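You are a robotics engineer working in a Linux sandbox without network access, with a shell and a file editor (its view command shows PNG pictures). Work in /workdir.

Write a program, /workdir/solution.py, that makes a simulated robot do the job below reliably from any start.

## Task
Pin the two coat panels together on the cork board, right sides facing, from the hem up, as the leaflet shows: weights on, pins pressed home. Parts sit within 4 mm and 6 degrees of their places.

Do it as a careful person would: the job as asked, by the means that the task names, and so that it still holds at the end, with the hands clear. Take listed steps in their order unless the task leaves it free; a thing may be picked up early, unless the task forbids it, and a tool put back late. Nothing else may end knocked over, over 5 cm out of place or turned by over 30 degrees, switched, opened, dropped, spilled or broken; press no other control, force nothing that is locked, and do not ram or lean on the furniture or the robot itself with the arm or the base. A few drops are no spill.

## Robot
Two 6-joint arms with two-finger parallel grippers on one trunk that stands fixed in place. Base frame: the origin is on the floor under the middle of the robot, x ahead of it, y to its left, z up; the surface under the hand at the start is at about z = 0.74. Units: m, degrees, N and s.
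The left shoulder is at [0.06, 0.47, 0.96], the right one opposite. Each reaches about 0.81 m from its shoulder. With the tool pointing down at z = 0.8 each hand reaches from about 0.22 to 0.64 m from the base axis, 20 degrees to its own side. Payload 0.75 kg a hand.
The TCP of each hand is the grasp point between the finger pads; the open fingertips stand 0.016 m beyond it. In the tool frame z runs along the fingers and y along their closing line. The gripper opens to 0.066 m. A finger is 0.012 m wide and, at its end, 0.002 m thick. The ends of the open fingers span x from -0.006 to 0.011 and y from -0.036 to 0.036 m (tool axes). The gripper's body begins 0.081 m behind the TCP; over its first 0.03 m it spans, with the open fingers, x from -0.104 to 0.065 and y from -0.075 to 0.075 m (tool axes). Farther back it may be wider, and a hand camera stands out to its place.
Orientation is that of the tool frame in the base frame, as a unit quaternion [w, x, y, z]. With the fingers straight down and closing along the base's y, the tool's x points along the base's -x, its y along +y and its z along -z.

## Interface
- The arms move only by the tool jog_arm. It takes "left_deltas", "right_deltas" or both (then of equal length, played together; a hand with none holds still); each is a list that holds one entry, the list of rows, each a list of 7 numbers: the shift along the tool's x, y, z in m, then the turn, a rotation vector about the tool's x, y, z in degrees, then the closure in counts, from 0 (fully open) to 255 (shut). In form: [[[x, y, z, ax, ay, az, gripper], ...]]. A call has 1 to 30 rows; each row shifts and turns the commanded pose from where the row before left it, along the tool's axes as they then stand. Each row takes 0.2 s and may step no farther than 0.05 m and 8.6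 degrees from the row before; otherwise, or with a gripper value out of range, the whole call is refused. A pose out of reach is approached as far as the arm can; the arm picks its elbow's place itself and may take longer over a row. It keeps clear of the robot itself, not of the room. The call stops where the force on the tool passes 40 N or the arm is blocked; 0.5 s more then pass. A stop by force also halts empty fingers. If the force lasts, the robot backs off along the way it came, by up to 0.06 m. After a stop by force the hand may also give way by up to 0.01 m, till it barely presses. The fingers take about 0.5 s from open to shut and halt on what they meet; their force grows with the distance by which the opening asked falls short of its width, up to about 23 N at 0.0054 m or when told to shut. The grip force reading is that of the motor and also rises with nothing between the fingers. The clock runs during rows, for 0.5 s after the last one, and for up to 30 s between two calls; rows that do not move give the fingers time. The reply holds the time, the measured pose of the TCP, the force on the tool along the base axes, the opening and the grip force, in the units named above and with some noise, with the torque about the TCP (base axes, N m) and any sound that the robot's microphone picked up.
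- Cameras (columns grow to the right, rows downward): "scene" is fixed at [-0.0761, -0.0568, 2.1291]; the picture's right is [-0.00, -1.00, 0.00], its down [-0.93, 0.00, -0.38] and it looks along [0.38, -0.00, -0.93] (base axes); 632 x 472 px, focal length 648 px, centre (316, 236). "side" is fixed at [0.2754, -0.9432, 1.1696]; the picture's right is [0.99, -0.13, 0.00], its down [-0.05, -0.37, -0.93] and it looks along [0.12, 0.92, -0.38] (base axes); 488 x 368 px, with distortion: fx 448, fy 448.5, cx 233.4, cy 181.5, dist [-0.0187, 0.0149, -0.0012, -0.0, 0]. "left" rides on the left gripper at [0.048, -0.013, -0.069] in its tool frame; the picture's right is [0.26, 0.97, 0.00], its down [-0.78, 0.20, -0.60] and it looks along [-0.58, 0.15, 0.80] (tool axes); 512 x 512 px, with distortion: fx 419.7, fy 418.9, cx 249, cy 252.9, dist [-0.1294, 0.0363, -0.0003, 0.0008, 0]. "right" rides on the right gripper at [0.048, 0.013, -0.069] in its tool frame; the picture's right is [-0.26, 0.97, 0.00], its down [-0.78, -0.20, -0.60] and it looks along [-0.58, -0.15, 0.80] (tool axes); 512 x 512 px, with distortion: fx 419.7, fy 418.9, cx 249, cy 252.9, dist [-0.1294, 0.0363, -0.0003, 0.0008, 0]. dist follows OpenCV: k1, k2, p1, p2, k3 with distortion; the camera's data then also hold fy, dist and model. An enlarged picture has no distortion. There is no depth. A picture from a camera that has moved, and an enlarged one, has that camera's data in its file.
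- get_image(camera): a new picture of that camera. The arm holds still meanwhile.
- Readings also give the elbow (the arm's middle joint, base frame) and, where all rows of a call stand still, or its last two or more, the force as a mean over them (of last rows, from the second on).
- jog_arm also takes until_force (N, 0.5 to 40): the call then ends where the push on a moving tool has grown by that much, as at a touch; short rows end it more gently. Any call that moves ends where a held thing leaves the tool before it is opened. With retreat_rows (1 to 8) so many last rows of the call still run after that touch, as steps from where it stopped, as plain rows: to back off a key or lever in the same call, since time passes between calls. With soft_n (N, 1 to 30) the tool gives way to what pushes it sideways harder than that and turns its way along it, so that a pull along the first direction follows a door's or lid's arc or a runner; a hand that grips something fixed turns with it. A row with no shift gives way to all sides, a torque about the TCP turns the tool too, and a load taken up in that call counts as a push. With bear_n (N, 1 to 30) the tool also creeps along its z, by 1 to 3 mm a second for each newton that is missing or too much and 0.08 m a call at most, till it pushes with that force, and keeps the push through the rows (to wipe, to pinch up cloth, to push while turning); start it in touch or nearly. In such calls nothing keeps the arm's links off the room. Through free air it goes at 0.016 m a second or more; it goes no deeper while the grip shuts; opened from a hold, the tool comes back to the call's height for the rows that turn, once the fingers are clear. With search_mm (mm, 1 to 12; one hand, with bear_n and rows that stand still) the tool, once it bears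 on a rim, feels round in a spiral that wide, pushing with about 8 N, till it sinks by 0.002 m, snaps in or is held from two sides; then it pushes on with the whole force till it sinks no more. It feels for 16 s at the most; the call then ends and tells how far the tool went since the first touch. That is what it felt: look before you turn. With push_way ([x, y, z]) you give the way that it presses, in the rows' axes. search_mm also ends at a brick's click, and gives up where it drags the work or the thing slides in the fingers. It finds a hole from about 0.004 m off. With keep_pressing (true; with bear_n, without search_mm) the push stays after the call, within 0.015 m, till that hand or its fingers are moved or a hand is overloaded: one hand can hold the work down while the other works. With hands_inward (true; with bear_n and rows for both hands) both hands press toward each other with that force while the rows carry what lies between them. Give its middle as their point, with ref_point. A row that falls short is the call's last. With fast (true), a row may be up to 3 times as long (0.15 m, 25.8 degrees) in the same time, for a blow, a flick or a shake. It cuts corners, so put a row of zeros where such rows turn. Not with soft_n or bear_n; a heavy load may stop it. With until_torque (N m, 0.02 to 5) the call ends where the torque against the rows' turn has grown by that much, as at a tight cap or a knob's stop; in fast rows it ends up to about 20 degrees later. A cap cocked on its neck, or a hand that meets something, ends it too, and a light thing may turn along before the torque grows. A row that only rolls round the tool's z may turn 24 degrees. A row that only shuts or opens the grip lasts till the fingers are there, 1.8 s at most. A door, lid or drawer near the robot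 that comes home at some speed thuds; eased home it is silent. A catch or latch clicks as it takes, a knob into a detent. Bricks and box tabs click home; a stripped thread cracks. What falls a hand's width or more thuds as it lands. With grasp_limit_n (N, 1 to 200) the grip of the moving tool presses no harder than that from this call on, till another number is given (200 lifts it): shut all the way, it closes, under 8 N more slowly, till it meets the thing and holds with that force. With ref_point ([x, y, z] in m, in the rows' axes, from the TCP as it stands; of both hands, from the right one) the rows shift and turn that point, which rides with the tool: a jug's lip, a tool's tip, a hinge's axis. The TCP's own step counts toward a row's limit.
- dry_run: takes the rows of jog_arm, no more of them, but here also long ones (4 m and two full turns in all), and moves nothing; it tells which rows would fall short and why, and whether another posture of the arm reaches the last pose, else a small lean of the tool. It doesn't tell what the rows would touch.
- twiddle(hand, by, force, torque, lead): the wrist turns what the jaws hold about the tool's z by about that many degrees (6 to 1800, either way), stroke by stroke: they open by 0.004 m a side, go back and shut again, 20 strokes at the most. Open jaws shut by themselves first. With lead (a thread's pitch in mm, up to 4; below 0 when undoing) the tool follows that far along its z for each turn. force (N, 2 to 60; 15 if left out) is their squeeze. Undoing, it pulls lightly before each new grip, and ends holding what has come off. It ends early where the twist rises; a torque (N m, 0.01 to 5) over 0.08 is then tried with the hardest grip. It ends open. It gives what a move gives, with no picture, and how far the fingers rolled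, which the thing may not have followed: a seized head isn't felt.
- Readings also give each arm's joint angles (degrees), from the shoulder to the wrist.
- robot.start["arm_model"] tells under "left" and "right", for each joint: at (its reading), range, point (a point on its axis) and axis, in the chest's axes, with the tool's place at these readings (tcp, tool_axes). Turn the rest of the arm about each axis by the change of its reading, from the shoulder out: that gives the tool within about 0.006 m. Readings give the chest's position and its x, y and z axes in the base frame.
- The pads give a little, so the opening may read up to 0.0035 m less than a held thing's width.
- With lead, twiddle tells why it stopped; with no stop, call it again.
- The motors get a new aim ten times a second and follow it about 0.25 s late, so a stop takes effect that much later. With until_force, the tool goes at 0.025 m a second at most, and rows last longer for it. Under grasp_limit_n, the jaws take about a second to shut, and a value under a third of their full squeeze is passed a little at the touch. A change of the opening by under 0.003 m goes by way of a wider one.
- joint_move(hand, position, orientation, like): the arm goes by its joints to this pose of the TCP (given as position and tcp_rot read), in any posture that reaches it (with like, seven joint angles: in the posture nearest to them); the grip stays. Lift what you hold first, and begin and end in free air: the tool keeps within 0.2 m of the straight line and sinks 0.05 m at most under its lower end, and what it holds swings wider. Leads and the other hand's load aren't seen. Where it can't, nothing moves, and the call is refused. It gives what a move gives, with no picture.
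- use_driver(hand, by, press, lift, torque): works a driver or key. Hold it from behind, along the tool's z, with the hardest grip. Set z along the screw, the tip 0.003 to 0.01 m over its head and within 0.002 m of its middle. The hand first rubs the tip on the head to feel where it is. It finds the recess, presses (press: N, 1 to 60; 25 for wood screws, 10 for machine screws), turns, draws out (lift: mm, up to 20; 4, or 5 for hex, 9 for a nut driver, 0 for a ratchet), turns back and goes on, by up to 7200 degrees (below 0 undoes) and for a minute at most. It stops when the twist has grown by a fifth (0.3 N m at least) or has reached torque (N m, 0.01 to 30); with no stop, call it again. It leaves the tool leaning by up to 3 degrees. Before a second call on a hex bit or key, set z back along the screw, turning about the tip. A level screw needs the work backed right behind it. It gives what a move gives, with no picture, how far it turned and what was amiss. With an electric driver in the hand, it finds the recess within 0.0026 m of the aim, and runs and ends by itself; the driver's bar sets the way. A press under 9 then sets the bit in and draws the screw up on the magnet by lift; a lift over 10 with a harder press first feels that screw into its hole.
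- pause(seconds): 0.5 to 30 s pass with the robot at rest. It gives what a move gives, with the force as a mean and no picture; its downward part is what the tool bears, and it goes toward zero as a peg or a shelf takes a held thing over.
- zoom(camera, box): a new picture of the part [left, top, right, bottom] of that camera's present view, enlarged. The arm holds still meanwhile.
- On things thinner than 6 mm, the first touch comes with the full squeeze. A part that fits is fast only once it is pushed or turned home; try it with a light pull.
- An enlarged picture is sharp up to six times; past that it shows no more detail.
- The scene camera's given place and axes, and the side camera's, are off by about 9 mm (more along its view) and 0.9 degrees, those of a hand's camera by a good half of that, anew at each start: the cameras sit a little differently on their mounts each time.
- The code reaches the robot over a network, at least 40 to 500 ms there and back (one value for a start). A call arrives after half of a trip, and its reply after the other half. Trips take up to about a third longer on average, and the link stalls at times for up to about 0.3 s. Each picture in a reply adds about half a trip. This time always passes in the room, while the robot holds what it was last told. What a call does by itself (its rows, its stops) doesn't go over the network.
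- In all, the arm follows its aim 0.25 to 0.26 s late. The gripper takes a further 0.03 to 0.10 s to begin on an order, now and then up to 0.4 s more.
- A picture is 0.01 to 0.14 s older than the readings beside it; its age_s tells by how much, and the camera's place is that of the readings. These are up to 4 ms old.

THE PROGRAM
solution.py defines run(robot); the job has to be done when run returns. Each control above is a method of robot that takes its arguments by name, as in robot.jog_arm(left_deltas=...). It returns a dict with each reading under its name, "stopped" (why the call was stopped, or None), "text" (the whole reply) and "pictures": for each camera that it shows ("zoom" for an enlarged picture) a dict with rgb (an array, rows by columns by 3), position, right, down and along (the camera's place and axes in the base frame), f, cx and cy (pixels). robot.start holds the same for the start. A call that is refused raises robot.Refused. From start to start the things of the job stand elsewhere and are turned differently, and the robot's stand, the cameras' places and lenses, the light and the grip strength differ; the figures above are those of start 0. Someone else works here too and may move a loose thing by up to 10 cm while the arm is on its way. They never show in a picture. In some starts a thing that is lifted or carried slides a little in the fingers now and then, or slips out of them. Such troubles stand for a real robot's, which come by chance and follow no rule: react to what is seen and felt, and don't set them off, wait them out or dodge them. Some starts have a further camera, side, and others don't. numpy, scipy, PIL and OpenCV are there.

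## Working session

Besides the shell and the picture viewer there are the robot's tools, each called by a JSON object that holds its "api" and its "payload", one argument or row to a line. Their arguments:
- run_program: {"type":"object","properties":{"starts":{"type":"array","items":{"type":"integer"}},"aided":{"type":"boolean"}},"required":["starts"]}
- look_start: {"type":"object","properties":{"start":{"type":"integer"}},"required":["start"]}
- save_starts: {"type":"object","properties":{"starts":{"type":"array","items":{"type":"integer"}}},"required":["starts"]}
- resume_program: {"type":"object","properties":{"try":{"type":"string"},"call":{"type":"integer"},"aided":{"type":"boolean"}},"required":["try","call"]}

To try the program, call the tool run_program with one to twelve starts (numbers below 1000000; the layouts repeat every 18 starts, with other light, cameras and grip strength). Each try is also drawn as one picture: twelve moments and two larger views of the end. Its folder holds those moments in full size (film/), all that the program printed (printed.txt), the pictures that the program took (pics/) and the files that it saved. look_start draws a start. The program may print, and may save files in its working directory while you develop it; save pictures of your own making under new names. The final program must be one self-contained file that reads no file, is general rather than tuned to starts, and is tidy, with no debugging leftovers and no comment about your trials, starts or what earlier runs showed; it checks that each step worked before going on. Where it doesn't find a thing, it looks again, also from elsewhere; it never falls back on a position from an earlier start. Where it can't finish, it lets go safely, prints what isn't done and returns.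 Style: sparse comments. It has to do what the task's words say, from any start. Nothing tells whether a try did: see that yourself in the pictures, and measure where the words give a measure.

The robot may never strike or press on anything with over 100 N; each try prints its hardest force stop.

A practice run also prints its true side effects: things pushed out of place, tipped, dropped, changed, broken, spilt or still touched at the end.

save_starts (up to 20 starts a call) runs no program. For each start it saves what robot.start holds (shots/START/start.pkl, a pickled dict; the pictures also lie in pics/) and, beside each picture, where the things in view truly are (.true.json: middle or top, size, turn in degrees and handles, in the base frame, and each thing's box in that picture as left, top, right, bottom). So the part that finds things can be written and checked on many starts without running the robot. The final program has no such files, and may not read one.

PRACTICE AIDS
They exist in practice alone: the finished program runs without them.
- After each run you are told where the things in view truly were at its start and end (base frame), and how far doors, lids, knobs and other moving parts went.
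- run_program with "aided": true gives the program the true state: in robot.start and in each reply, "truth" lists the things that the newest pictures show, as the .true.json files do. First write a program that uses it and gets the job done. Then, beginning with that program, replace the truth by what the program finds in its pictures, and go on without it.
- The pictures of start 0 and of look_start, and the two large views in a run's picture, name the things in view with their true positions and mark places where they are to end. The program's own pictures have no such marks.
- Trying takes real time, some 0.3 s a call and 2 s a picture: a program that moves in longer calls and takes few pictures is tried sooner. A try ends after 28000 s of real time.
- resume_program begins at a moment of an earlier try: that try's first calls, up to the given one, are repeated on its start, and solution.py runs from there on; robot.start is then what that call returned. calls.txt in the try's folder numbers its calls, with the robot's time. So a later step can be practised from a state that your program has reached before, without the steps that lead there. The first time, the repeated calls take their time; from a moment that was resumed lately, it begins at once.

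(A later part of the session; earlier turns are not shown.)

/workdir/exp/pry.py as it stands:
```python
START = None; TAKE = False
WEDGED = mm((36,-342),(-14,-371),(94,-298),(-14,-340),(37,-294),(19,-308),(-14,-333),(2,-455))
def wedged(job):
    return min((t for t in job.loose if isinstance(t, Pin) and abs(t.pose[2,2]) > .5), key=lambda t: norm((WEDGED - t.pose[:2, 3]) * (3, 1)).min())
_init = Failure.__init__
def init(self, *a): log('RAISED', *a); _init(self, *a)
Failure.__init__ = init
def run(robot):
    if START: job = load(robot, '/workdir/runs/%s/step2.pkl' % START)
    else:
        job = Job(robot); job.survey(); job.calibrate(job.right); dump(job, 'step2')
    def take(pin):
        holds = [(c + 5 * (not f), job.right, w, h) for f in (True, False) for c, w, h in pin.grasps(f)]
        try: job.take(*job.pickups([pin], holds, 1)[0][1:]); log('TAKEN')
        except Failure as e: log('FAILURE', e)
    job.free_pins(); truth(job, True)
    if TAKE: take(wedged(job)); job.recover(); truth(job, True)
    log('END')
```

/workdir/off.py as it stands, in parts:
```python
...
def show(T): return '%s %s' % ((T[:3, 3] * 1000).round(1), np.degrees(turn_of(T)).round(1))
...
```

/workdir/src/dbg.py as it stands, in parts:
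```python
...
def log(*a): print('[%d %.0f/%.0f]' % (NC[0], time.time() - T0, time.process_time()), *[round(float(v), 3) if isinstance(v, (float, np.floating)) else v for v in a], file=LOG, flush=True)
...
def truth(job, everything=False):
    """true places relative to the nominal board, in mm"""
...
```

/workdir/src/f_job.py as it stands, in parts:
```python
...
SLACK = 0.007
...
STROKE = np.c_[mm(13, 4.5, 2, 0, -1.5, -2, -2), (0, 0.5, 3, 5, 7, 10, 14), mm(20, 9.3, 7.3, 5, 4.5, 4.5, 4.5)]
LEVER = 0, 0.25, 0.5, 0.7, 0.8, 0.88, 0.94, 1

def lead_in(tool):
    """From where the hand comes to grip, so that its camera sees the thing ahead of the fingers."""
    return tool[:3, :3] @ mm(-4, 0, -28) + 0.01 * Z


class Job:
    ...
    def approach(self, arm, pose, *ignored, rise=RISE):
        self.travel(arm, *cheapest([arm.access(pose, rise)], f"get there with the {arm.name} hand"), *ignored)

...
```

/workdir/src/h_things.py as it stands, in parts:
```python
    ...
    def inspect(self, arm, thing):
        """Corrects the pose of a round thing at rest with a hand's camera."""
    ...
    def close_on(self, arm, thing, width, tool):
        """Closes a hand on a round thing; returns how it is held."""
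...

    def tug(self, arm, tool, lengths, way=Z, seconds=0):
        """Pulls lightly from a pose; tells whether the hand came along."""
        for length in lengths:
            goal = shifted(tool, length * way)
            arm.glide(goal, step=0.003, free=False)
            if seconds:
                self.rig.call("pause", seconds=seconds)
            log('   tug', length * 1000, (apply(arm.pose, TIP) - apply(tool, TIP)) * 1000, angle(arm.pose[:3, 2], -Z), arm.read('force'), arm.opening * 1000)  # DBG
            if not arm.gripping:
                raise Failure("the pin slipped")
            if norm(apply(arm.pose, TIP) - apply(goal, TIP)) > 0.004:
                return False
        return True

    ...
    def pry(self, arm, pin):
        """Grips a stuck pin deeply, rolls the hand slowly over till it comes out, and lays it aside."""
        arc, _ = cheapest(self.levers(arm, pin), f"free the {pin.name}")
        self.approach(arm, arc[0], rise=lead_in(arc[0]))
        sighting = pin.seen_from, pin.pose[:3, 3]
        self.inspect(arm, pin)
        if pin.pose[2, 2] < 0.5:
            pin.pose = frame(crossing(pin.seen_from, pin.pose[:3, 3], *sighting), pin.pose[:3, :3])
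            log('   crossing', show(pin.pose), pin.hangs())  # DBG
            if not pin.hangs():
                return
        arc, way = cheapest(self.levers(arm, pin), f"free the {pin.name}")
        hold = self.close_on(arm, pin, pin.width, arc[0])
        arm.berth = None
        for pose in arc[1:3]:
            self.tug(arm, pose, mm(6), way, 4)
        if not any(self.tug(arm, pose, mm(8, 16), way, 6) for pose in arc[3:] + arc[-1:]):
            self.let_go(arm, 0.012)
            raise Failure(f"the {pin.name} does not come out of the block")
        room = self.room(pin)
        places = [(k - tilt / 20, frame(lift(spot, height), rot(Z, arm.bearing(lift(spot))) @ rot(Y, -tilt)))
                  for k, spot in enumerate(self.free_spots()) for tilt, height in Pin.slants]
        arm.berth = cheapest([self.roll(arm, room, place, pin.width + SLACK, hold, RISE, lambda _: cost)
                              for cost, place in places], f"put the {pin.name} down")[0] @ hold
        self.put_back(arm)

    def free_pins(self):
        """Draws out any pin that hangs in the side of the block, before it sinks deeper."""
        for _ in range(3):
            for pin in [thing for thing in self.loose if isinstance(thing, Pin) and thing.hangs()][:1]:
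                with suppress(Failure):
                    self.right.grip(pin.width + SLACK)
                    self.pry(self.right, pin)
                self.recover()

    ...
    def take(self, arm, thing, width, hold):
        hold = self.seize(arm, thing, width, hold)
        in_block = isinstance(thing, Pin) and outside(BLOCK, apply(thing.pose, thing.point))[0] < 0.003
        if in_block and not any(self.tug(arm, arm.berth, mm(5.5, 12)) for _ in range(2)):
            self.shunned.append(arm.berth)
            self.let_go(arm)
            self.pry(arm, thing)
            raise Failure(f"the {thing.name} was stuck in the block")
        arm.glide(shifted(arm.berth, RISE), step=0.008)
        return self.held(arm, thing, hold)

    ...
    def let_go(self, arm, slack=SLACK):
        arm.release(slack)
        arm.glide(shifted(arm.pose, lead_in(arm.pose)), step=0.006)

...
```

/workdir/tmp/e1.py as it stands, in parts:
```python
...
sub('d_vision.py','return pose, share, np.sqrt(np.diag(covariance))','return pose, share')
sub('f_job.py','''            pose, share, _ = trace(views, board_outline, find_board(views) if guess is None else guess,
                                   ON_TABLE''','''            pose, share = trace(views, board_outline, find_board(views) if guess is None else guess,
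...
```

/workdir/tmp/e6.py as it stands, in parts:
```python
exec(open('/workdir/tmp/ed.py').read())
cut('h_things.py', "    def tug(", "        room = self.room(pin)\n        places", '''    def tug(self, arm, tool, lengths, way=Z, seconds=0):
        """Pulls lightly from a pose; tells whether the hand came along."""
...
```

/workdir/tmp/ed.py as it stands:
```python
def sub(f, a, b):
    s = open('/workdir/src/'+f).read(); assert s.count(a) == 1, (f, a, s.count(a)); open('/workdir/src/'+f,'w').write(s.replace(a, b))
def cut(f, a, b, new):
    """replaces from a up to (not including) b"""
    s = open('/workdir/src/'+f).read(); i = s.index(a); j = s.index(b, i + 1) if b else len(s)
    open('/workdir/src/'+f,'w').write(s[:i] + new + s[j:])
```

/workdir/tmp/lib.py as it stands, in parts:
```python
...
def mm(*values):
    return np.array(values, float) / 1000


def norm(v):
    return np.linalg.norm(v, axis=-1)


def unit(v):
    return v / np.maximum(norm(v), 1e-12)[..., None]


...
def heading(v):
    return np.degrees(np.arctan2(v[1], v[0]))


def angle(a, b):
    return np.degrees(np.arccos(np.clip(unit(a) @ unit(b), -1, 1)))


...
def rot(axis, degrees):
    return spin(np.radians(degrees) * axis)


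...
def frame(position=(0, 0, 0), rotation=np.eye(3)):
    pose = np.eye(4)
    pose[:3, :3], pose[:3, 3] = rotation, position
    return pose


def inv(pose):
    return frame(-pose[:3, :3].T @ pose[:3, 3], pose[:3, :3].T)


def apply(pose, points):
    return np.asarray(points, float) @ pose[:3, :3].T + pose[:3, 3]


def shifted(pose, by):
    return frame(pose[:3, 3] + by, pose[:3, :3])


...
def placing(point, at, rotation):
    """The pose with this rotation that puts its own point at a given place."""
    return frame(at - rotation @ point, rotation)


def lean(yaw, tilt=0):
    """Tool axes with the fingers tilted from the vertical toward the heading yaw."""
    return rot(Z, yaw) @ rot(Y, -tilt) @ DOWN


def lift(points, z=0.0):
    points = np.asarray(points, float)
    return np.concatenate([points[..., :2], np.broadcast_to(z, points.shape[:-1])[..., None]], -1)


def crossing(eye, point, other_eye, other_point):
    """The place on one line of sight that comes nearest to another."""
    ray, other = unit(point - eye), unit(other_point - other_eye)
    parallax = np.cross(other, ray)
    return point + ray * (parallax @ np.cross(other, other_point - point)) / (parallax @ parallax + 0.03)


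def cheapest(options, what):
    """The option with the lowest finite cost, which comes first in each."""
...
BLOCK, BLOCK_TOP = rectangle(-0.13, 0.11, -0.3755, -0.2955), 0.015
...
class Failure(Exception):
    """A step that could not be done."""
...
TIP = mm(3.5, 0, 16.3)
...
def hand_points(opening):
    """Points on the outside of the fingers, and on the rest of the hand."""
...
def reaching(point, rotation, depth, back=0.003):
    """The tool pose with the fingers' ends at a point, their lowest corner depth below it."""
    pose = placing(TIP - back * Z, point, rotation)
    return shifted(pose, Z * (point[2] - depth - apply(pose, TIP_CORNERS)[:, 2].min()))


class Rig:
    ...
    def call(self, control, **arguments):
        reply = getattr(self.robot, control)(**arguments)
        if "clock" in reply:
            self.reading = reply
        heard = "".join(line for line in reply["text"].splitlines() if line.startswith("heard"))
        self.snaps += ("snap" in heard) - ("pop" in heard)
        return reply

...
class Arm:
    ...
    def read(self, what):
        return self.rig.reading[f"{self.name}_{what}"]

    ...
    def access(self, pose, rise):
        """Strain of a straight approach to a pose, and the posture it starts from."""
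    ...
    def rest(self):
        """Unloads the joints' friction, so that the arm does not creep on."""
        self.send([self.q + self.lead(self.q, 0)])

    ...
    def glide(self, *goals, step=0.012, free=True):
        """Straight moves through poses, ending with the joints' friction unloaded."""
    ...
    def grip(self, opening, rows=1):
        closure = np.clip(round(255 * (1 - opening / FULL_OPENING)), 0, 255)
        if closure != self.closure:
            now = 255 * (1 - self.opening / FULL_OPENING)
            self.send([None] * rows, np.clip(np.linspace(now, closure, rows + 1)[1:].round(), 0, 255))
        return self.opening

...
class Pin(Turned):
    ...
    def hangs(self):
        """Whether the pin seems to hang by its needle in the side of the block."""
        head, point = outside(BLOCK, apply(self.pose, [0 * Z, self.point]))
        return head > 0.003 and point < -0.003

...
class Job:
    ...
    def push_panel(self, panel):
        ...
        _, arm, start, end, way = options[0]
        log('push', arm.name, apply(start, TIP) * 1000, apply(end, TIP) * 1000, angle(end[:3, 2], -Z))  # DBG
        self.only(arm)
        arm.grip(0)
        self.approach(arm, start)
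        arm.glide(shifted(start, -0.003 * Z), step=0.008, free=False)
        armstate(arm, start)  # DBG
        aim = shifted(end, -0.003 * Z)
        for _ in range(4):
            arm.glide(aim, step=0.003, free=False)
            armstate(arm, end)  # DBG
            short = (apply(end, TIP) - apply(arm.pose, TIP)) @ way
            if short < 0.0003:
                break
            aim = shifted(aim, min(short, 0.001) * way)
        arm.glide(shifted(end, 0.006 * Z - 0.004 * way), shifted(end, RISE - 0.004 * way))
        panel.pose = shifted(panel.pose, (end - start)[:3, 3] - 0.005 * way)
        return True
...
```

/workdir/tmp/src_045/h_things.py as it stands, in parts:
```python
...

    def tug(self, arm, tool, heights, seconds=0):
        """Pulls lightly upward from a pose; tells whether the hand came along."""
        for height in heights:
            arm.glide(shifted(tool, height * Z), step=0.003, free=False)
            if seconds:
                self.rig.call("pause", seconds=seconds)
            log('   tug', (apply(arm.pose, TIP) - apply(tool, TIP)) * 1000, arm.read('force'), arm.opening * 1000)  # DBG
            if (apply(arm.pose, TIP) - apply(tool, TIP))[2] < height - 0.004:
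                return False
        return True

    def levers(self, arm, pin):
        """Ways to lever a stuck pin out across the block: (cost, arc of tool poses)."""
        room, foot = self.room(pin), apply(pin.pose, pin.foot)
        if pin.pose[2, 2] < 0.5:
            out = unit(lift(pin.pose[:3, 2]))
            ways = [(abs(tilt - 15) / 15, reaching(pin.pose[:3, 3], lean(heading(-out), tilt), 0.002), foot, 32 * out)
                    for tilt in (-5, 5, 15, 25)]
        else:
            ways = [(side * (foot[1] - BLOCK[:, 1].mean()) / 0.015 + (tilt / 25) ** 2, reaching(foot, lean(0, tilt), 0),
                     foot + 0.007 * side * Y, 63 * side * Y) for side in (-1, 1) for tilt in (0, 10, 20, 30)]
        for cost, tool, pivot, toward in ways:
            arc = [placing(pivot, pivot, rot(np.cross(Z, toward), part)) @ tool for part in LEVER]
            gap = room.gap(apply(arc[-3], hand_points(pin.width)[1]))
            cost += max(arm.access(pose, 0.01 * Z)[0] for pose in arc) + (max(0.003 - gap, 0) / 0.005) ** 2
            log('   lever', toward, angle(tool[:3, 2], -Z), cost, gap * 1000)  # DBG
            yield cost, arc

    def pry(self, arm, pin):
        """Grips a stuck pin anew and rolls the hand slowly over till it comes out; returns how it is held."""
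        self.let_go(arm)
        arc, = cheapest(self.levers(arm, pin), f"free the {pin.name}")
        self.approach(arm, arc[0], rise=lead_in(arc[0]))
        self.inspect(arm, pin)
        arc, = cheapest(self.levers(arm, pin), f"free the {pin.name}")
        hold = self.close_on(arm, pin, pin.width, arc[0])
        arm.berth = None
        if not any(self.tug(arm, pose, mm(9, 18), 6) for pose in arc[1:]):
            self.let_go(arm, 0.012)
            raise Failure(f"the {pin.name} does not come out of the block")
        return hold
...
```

```bash
cd /workdir && grep -h TRUTH runs/048_start{28,46,64}/log.txt | tr -s ' ' | grep -oE "p\[ ?-5[0-9] -29[0-9] [0-9]+\]/[0-9]+"; for s in 28 46 64; do grep loose runs/048_start$s/log.txt | tail -1 | tr -s ' ' | grep -oE "w\[ ?-[56][0-9] -[23][0-9]+ +[0-9]+\]\^?"; done; cat > tmp/e7.py <<'EOF'
exec(open('/workdir/tmp/ed.py').read())
cut('h_things.py', "    def tug(", "        room = self.room(pin)\n        places", '''    def tug(self, arm, tool, heights, seconds=0):
        """Pulls a pin lightly upward from a pose; tells whether it came along."""
        for height in heights:
            goal = shifted(tool, height * Z)
            arm.glide(goal, step=0.003, free=False)
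            if seconds:
                self.rig.call("pause", seconds=seconds)
            log('   tug', height * 1000, (apply(arm.pose, TIP) - apply(tool, TIP)) * 1000, angle(arm.pose[:3, 2], -Z), arm.read('force'), arm.opening * 1000)  # DBG
            if not arm.gripping:
                raise Failure("the pin slipped")
            if norm(apply(arm.pose, TIP) - apply(goal, TIP)) > 0.004:
                return False
        return True

    def stand_up(self, arm, pin):
        """Swings a pin that hangs in the side of the block round its needle, till it stands in the top."""
        def tool():
            return reaching(apply(pin.pose, 0.001 * Z), lean(heading(-pin.pose[:3, 2]), 15), min(0.006, pin.pose[2, 3] - 0.003))

        sighting = pin.seen_from, pin.pose[:3, 3]
        arm.grip(pin.width + SLACK)
        self.approach(arm, tool(), rise=lead_in(tool()))
        self.inspect(arm, pin)
        pin.pose = frame(crossing(pin.seen_from, pin.pose[:3, 3], *sighting), pin.pose[:3, :3])
        log('   crossing', show(pin.pose), pin.hangs())  # DBG
        if not pin.hangs():
            raise Failure(f"the {pin.name} does not hang in the block")
        head = inv(self.close_on(arm, pin, pin.width, tool()))[:3, 3]
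        arm.berth, spoke = None, 0.015 * pin.pose[:3, 2]
        pivot, axis = pin.pose[:3, 3] - spoke, unit(np.cross(spoke, Z))
        arm.glide(*(placing(head, pivot + rot(axis, turn) @ spoke, rot(axis, turn / 2) @ tool()[:3, :3])
                    for turn in range(10, 91, 10)), step=0.002, free=False)
        pin.pose = frame(apply(arm.pose, head))
        log('   stood', (pin.pose[:3, 3] - pivot) * 1000, arm.read('force'), arm.opening * 1000)  # DBG
        arm.rest()
        self.let_go(arm, 2 * SLACK)
        truth(self, True)  # DBG

    def levers(self, arm, pin):
        """Ways to lever a stuck pin out over the rim of its foot: (cost, arc of tool poses)."""
        room, foot = self.room(pin), apply(pin.pose, pin.foot)
        for side, tilt in product((-1, 1), (0, 10, 20, 30)):
            pivot = lift(foot, BLOCK_TOP) + (0.007 - 0.6 * (foot[2] - BLOCK_TOP)) * side * Y
            arc = [placing(pivot, pivot, rot(X, -side * turn)) @ reaching(foot, lean(0, tilt), 0) for turn in LEVER]
            gap = room.gap(apply(arc[-3], hand_points(pin.width)[1]))
            cost = side * (foot[1] - BLOCK[:, 1].mean()) / 0.015 + (tilt / 25) ** 2 + (max(0.003 - gap, 0) / 0.005) ** 2
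            yield cost + max(arm.access(pose, 0.01 * Z)[0] for pose in arc), arc

    def pry(self, arm, pin):
        """Grips a stuck pin deeply, rolls the hand slowly over till it comes out, and lays it aside."""
        if hung := pin.pose[2, 2] < 0.5:
            self.stand_up(arm, pin)
        arc, = cheapest(self.levers(arm, pin), f"free the {pin.name}")
        self.approach(arm, arc[0], rise=lead_in(arc[0]))
        if not hung:
            self.inspect(arm, pin)
            arc, = cheapest(self.levers(arm, pin), f"free the {pin.name}")
        hold = self.close_on(arm, pin, pin.width, arc[0])
        arm.berth = None
        for pose in arc[1:3]:
            self.tug(arm, pose, mm(6), 4)
        if not any(self.tug(arm, pose, mm(8, 16), 6) for pose in arc[3:] + arc[-1:]):
            self.let_go(arm, 0.012)
            raise Failure(f"the {pin.name} does not come out of the block")
''')
sub('h_things.py', """                    self.right.grip(pin.width + SLACK)
""", "")
sub('f_job.py', "LEVER = 0, 0.25, 0.5, 0.7, 0.8, 0.88, 0.94, 1", "LEVER = 0, 16, 31, 44, 50, 55, 59, 63")
EOF
python3 tmp/e7.py; ./build.sh exp/pry.py
```

```text
p[ -58 -293 23]/40
p[ -58 -294 21]/25
p[ -59 -294 20]/9
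w[ -54 -289 24]^
w[ -53 -288 24]^
w[ -55 -292 24]^
```

{"api": "run_program", "payload": {
  "starts": [10,28,46,64],
  "aided": true
}}

```text
start 10: the program ran to its end; ended at 223 s after 85 calls; force stops 0; side effects: none; picture: runs/049_start10/film.png
truly, at the start (base frame, m): trial side panel middle [0.493, 0.176, 0.764], turned -90.0 degrees; trial front panel middle [0.493, -0.229, 0.764], turned 90.0 degrees; brass cloth weight middle [0.451, 0.377, 0.765], turned 78.0 degrees; brass cloth weight middle [0.575, 0.283, 0.765], turned -176.0 degrees; push pin middle [0.373, -0.312, 0.754], turned -102.0 degrees; push pin middle [0.316, -0.383, 0.754], turned -131.0 degrees; push pin middle [0.434, -0.332, 0.763], turned 180.0 degrees; push pin middle [0.405, -0.472, 0.754], turned 60.0 degrees; push pin middle [0.48, -0.353, 0.768], turned -90.0 degrees; push pin middle [0.492, -0.495, 0.754], turned -1.0 degrees; push pin middle [0.53, -0.353, 0.768], turned -90.0 degrees; push pin middle [0.521, -0.471, 0.755], turned -69.0 degrees; push pin middle [0.602, -0.324, 0.754], turned -108.0 degrees; pinning board middle [0.49, -0.04, 0.761], turned -90.0 degrees; seam kit board middle [0.49, -0.04, 0.752], turned -90.0 degrees
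truly, at the end (base frame, m): trial side panel middle [0.492, 0.176, 0.764], turned -90.0 degrees; trial front panel middle [0.49, -0.229, 0.764], turned 90.0 degrees; brass cloth weight middle [0.451, 0.377, 0.765], turned 78.0 degrees; brass cloth weight middle [0.574, 0.283, 0.765], turned -176.0 degrees; push pin middle [0.37, -0.311, 0.755], turned -102.0 degrees; push pin middle [0.312, -0.382, 0.755], turned -131.0 degrees; push pin middle [0.356, -0.17, 0.755], turned 135.0 degrees; push pin middle [0.401, -0.471, 0.755], turned 59.0 degrees; push pin middle [0.477, -0.352, 0.768], turned -90.0 degrees; push pin middle [0.492, -0.495, 0.754], turned -1.0 degrees; push pin middle [0.527, -0.353, 0.768], turned -90.0 degrees; push pin middle [0.517, -0.471, 0.755], turned -69.0 degrees; push pin middle [0.599, -0.324, 0.755], turned -108.0 degrees

start 28: the program ran to its end; ended at 212 s after 85 calls; force stops 0; side effects: none; picture: runs/049_start28/film.png
truly, at the start (base frame, m): trial side panel middle [0.493, 0.176, 0.764], turned -90.0 degrees; trial front panel middle [0.493, -0.229, 0.764], turned 90.0 degrees; brass cloth weight middle [0.451, 0.377, 0.765], turned 78.0 degrees; brass cloth weight middle [0.575, 0.283, 0.765], turned -176.0 degrees; push pin middle [0.373, -0.312, 0.754], turned -102.0 degrees; push pin middle [0.316, -0.383, 0.754], turned -131.0 degrees; push pin middle [0.434, -0.332, 0.763], turned -180.0 degrees; push pin middle [0.405, -0.472, 0.754], turned 60.0 degrees; push pin middle [0.48, -0.353, 0.768], turned -90.0 degrees; push pin middle [0.492, -0.494, 0.754], turned -1.0 degrees; push pin middle [0.53, -0.353, 0.768], turned -90.0 degrees; push pin middle [0.521, -0.471, 0.755],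 turned -69.0 degrees; push pin middle [0.602, -0.324, 0.754], turned -108.0 degrees; pinning board middle [0.49, -0.04, 0.761], turned -90.0 degrees; seam kit board middle [0.49, -0.04, 0.752], turned -90.0 degrees
truly, at the end (base frame, m): trial side panel middle [0.492, 0.176, 0.764], turned -90.0 degrees; trial front panel middle [0.491, -0.229, 0.764], turned 90.0 degrees; brass cloth weight middle [0.451, 0.377, 0.765], turned 78.0 degrees; brass cloth weight middle [0.575, 0.282, 0.765], turned -176.0 degrees; push pin middle [0.436, -0.27, 0.755], turned 93.0 degrees; push pin middle [0.314, -0.383, 0.755], turned -131.0 degrees; push pin middle [0.357, -0.169, 0.755], turned 135.0 degrees; push pin middle [0.402, -0.472, 0.755], turned 59.0 degrees; push pin middle [0.478, -0.353, 0.768], turned -90.0 degrees; push pin middle [0.492, -0.494, 0.754], turned -1.0 degrees; push pin middle [0.528, -0.353, 0.768], turned -90.0 degrees; push pin middle [0.519, -0.472, 0.755], turned -69.0 degrees; push pin middle [0.6, -0.324, 0.755], turned -108.0 degrees

start 46: the program ran to its end; ended at 343 s after 110 calls; force stops 0; side effects: none; picture: runs/049_start46/film.png
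truly, at the start (base frame, m): trial side panel middle [0.493, 0.176, 0.764], turned -90.0 degrees; trial front panel middle [0.493, -0.229, 0.764], turned 90.0 degrees; brass cloth weight middle [0.451, 0.377, 0.765], turned 78.0 degrees; brass cloth weight middle [0.575, 0.283, 0.765], turned -176.0 degrees; push pin middle [0.373, -0.312, 0.754], turned -102.0 degrees; push pin middle [0.316, -0.383, 0.754], turned -131.0 degrees; push pin middle [0.434, -0.332, 0.763], turned 180.0 degrees; push pin middle [0.405, -0.472, 0.754], turned 60.0 degrees; push pin middle [0.48, -0.353, 0.768], turned -90.0 degrees; push pin middle [0.492, -0.495, 0.754], turned -1.0 degrees; push pin middle [0.53, -0.353, 0.768], turned -90.0 degrees; push pin middle [0.521, -0.471, 0.755], turned -69.0 degrees; push pin middle [0.602, -0.324, 0.754], turned -108.0 degrees; pinning board middle [0.49, -0.04, 0.761], turned -90.0 degrees; seam kit board middle [0.49, -0.04, 0.752], turned -90.0 degrees
truly, at the end (base frame, m): trial side panel middle [0.492, 0.176, 0.764], turned -90.0 degrees; trial front panel middle [0.489, -0.229, 0.764], turned 90.0 degrees; brass cloth weight middle [0.451, 0.378, 0.765], turned 78.0 degrees; brass cloth weight middle [0.574, 0.283, 0.765], turned -176.0 degrees; push pin middle [0.368, -0.31, 0.755], turned -102.0 degrees; push pin middle [0.31, -0.381, 0.755], turned -132.0 degrees; push pin middle [0.353, -0.172, 0.755], turned 138.0 degrees; push pin middle [0.399, -0.471, 0.755], turned 59.0 degrees; push pin middle [0.475, -0.352, 0.768], turned -90.0 degrees; push pin middle [0.492, -0.495, 0.754], turned -1.0 degrees; push pin middle [0.525, -0.352, 0.768], turned -90.0 degrees; push pin middle [0.515, -0.471, 0.755], turned -69.0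 degrees; push pin middle [0.597, -0.324, 0.755], turned -108.0 degrees

start 64: the program ran to its end; ended at 211 s after 79 calls; force stops 0; side effects: none; picture: runs/049_start64/film.png
truly, at the start (base frame, m): trial side panel middle [0.493, 0.176, 0.764], turned -90.0 degrees; trial front panel middle [0.493, -0.229, 0.764], turned 90.0 degrees; brass cloth weight middle [0.451, 0.377, 0.765], turned 78.0 degrees; brass cloth weight middle [0.575, 0.283, 0.765], turned -176.0 degrees; push pin middle [0.373, -0.312, 0.754], turned -102.0 degrees; push pin middle [0.316, -0.383, 0.754], turned -131.0 degrees; push pin middle [0.434, -0.332, 0.763], turned 180.0 degrees; push pin middle [0.405, -0.472, 0.754], turned 60.0 degrees; push pin middle [0.48, -0.353, 0.768], turned -90.0 degrees; push pin middle [0.492, -0.495, 0.754], turned -1.0 degrees; push pin middle [0.53, -0.353, 0.768], turned -90.0 degrees; push pin middle [0.521, -0.471, 0.755], turned -69.0 degrees; push pin middle [0.602, -0.324, 0.754], turned -108.0 degrees; pinning board middle [0.49, -0.04, 0.761], turned -90.0 degrees; seam kit board middle [0.49, -0.04, 0.752], turned -90.0 degrees
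truly, at the end (base frame, m): trial side panel middle [0.492, 0.175, 0.764], turned -90.0 degrees; trial front panel middle [0.49, -0.23, 0.764], turned 90.0 degrees; brass cloth weight middle [0.451, 0.377, 0.765], turned 78.0 degrees; brass cloth weight middle [0.574, 0.282, 0.765], turned -176.0 degrees; push pin middle [0.37, -0.311, 0.755], turned -102.0 degrees; push pin middle [0.312, -0.382, 0.755], turned -131.0 degrees; push pin middle [0.355, -0.17, 0.755], turned -46.0 degrees; push pin middle [0.4, -0.472, 0.755], turned 59.0 degrees; push pin middle [0.477, -0.353, 0.768], turned -90.0 degrees; push pin middle [0.492, -0.495, 0.754], turned -1.0 degrees; push pin middle [0.527, -0.353, 0.768], turned -90.0 degrees; push pin middle [0.517, -0.472, 0.755], turned -69.0 degrees; push pin middle [0.599, -0.325, 0.755], turned -108.0 degrees
```

```bash
cd /workdir && for s in 10 28 46 64; do echo == $s; W=150 ./R 049_start$s 0 999 "fix|cheapest|seen|board|dump|lever|shown|starts|mat|wide|narrow|NOTE|TRUTH|loose" | grep -v "r miss" | cut -c1-130| head -60; grep -h TRUTH runs/049_start$s/log.txt | tr -s ' ' | grep -oE "p\[ ?-5[0-9] -[23][0-9]+ [0-9]+\]/[0-9]+"; done
```

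```text
== 10
36 inspect white pin [-57.11 -284.92 5.5] now [1.9 -2.13 7.5] 0.733
36 crossing [-55.1 -286.2 14.1] [0.1 -127.2 -127.2] True
42 stood [-2.34 6.73 11.53] [4.9, 5.8, -6.4] 9.7
54 tug 6.0 [-1.02 -5.11 0.56] 15.548 [3.8, -2.9, -6.8] 9.7
56 tug 6.0 [-1.35 -5.13 0.75] 30.39 [0.7, -3.8, -2.1] 9.7
58 tug 8.0 [-0.84 -5.28 1.87] 43.361 [0.8, -3.9, -2.3] 9.7
60 tug 8.0 [-1.2 -0.47 4.26] 49.906 [-0.2, 0.0, -1.7] 9.7
62 tug 16.0 [-0.79 0.14 15.73] 50.26 [-0.9, 0.4, -1.0] 9.7
64 REFUSED joint_move it found no way there; nothing moved
84 END
p[ -57 -296 17]/29
== 28
36 inspect white pin [-55.31 -286.76 13.] now [-0.41 0.24 0.] 0.561
36 crossing [-55.7 -286.2 13.5] [0.5 127.1 127.1] True
42 stood [-1.49 4.25 12.01] [3.3, 6.2, -3.9] 9.6
53 tug 6.0 [-1.93 -2. 2.24] 15.844 [-2.0, -2.3, -4.8] 9.8
55 tug 6.0 [-3.28 -2.57 2.35] 30.604 [-2.7, -2.8, -4.4] 9.8
57 tug 8.0 [-3.56 -3.2 2.99] 43.551 [1.8, -2.6, -6.6] 10.1
59 tug 8.0 [-3.02 -3.8 3.45] 49.572 [-2.4, -2.7, -5.4] 9.8
61 tug 8.0 [-1.38 -1.62 5.36] 55.285 [1.6, 0.6, -2.4] 9.8
63 tug 16.0 [-0.04 0.43 16.16] 55.165 [-0.7, 0.8, -0.5] 9.8
65 REFUSED joint_move it found no way there; nothing moved
84 END
p[ -58 -297 17]/19
p[ -54 -230 3]/90
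== 46
35 inspect white pin [-54.01 -285.59 5.5] now [-1.44 -0.8 7.5] 1.433
35 crossing [-55.4 -286.3 13.1] [0.4 -127.1 -127.1] True
40 STOPPED jog_arm stopped in row 18 (right hand): the held thing left the tool; the commanded
40 stood [-1.57 2.1 12.68] [-0.2, -0.9, -0.2] 3.8
48 RAISED the right hand missed the white pin
65 inspect white pin [-53.6 -285.62 5.5] now [-2.18 -2.37 7.5] 1.43
65 crossing [-55.4 -286.5 14.8] [0.4 -127.1 -127.1] True
71 stood [-1.73 4.1 10.85] [2.2, 4.0, -5.8] 10.3
83 tug 6.0 [-3.53 -0.94 0.66] 15.737 [-0.4, 0.7, -4.5] 9.9
85 tug 6.0 [-3.42 -1.52 1.28] 30.771 [-2.0, -1.8, -2.4] 9.9
87 tug 8.0 [-3.76 -2.64 3.03] 43.485 [-1.1, -3.4, -6.1] 9.9
89 tug 8.0 [-2.49 -0.35 5.29] 50.033 [-2.3, -0.3, -1.0] 9.9
91 tug 16.0 [-0.68 1.08 16.45] 50.185 [-0.6, -0.5, -0.4] 9.9
110 END
p[ -57 -292 14]/60
p[ -57 -298 17]/13
== 64
34 inspect white pin [-55.06 -283.04 5.5] now [-0.66 -3.52 7.5] 0.161
34 crossing [-55.7 -286.3 13.4] [0.4 127.1 127.1] True
39 stood [-1.83 7. 12.23] [5.3, 8.4, -7.6] 9.7
50 tug 6.0 [-0.14 -6.11 0.68] 15.346 [4.3, -3.7, -5.6] 9.7
52 tug 6.0 [-0.45 -6.29 1.9] 30.413 [-1.3, -5.3, -4.5] 9.9
54 tug 8.0 [-0.79 -6.48 2.03] 43.15 [2.7, -3.8, -7.0] 9.7
56 tug 8.0 [-0.81 -5.93 2.42] 49.113 [-0.6, -4.0, -6.1] 9.7
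58 tug 8.0 [-1.52 -0.07 5.26] 55.042 [3.1, 0.2, -2.6] 9.7
60 tug 16.0 [0.07 -0.11 15.06] 54.949 [2.2, -0.4, -1.6] 9.7
62 REFUSED joint_move it found no way there; nothing moved
78 END
p[ -59 -297 17]/23
```

```bash
cd /workdir && cat > tmp/e8.py <<'EOF'
exec(open('/workdir/tmp/ed.py').read())
sub('h_things.py', "None, 0.015 * pin.pose[:3, 2]", "None, 0.0125 * pin.pose[:3, 2]")
sub('h_things.py', """        pin.pose = frame(apply(arm.pose, head))
""", """        if not arm.gripping:
            raise Failure(f"the {pin.name} slipped")
        pin.pose = frame(apply(arm.pose, head))
""")
sub('h_things.py', "apply(thing.pose, thing.point))[0] < 0.003", "apply(thing.pose, thing.point))[0] < 0.007")
sub('h_things.py', """        for _ in range(3):
            for pin in""", """        for _ in range(4):
            for pin in""")
EOF
python3 tmp/e8.py; cat >> src/dbg.py <<'EOF'
_init = Failure.__init__
def init(self, *a): log('RAISED', *a); _init(self, *a)
Failure.__init__ = init
EOF
sed -i '/^_init/,/^Failure.__init__/d' exp/pry.py; ./build.sh exp/full.py; rm -rf tmp/src_050; cp -r src tmp/src_050
```

```text
(no output)
```

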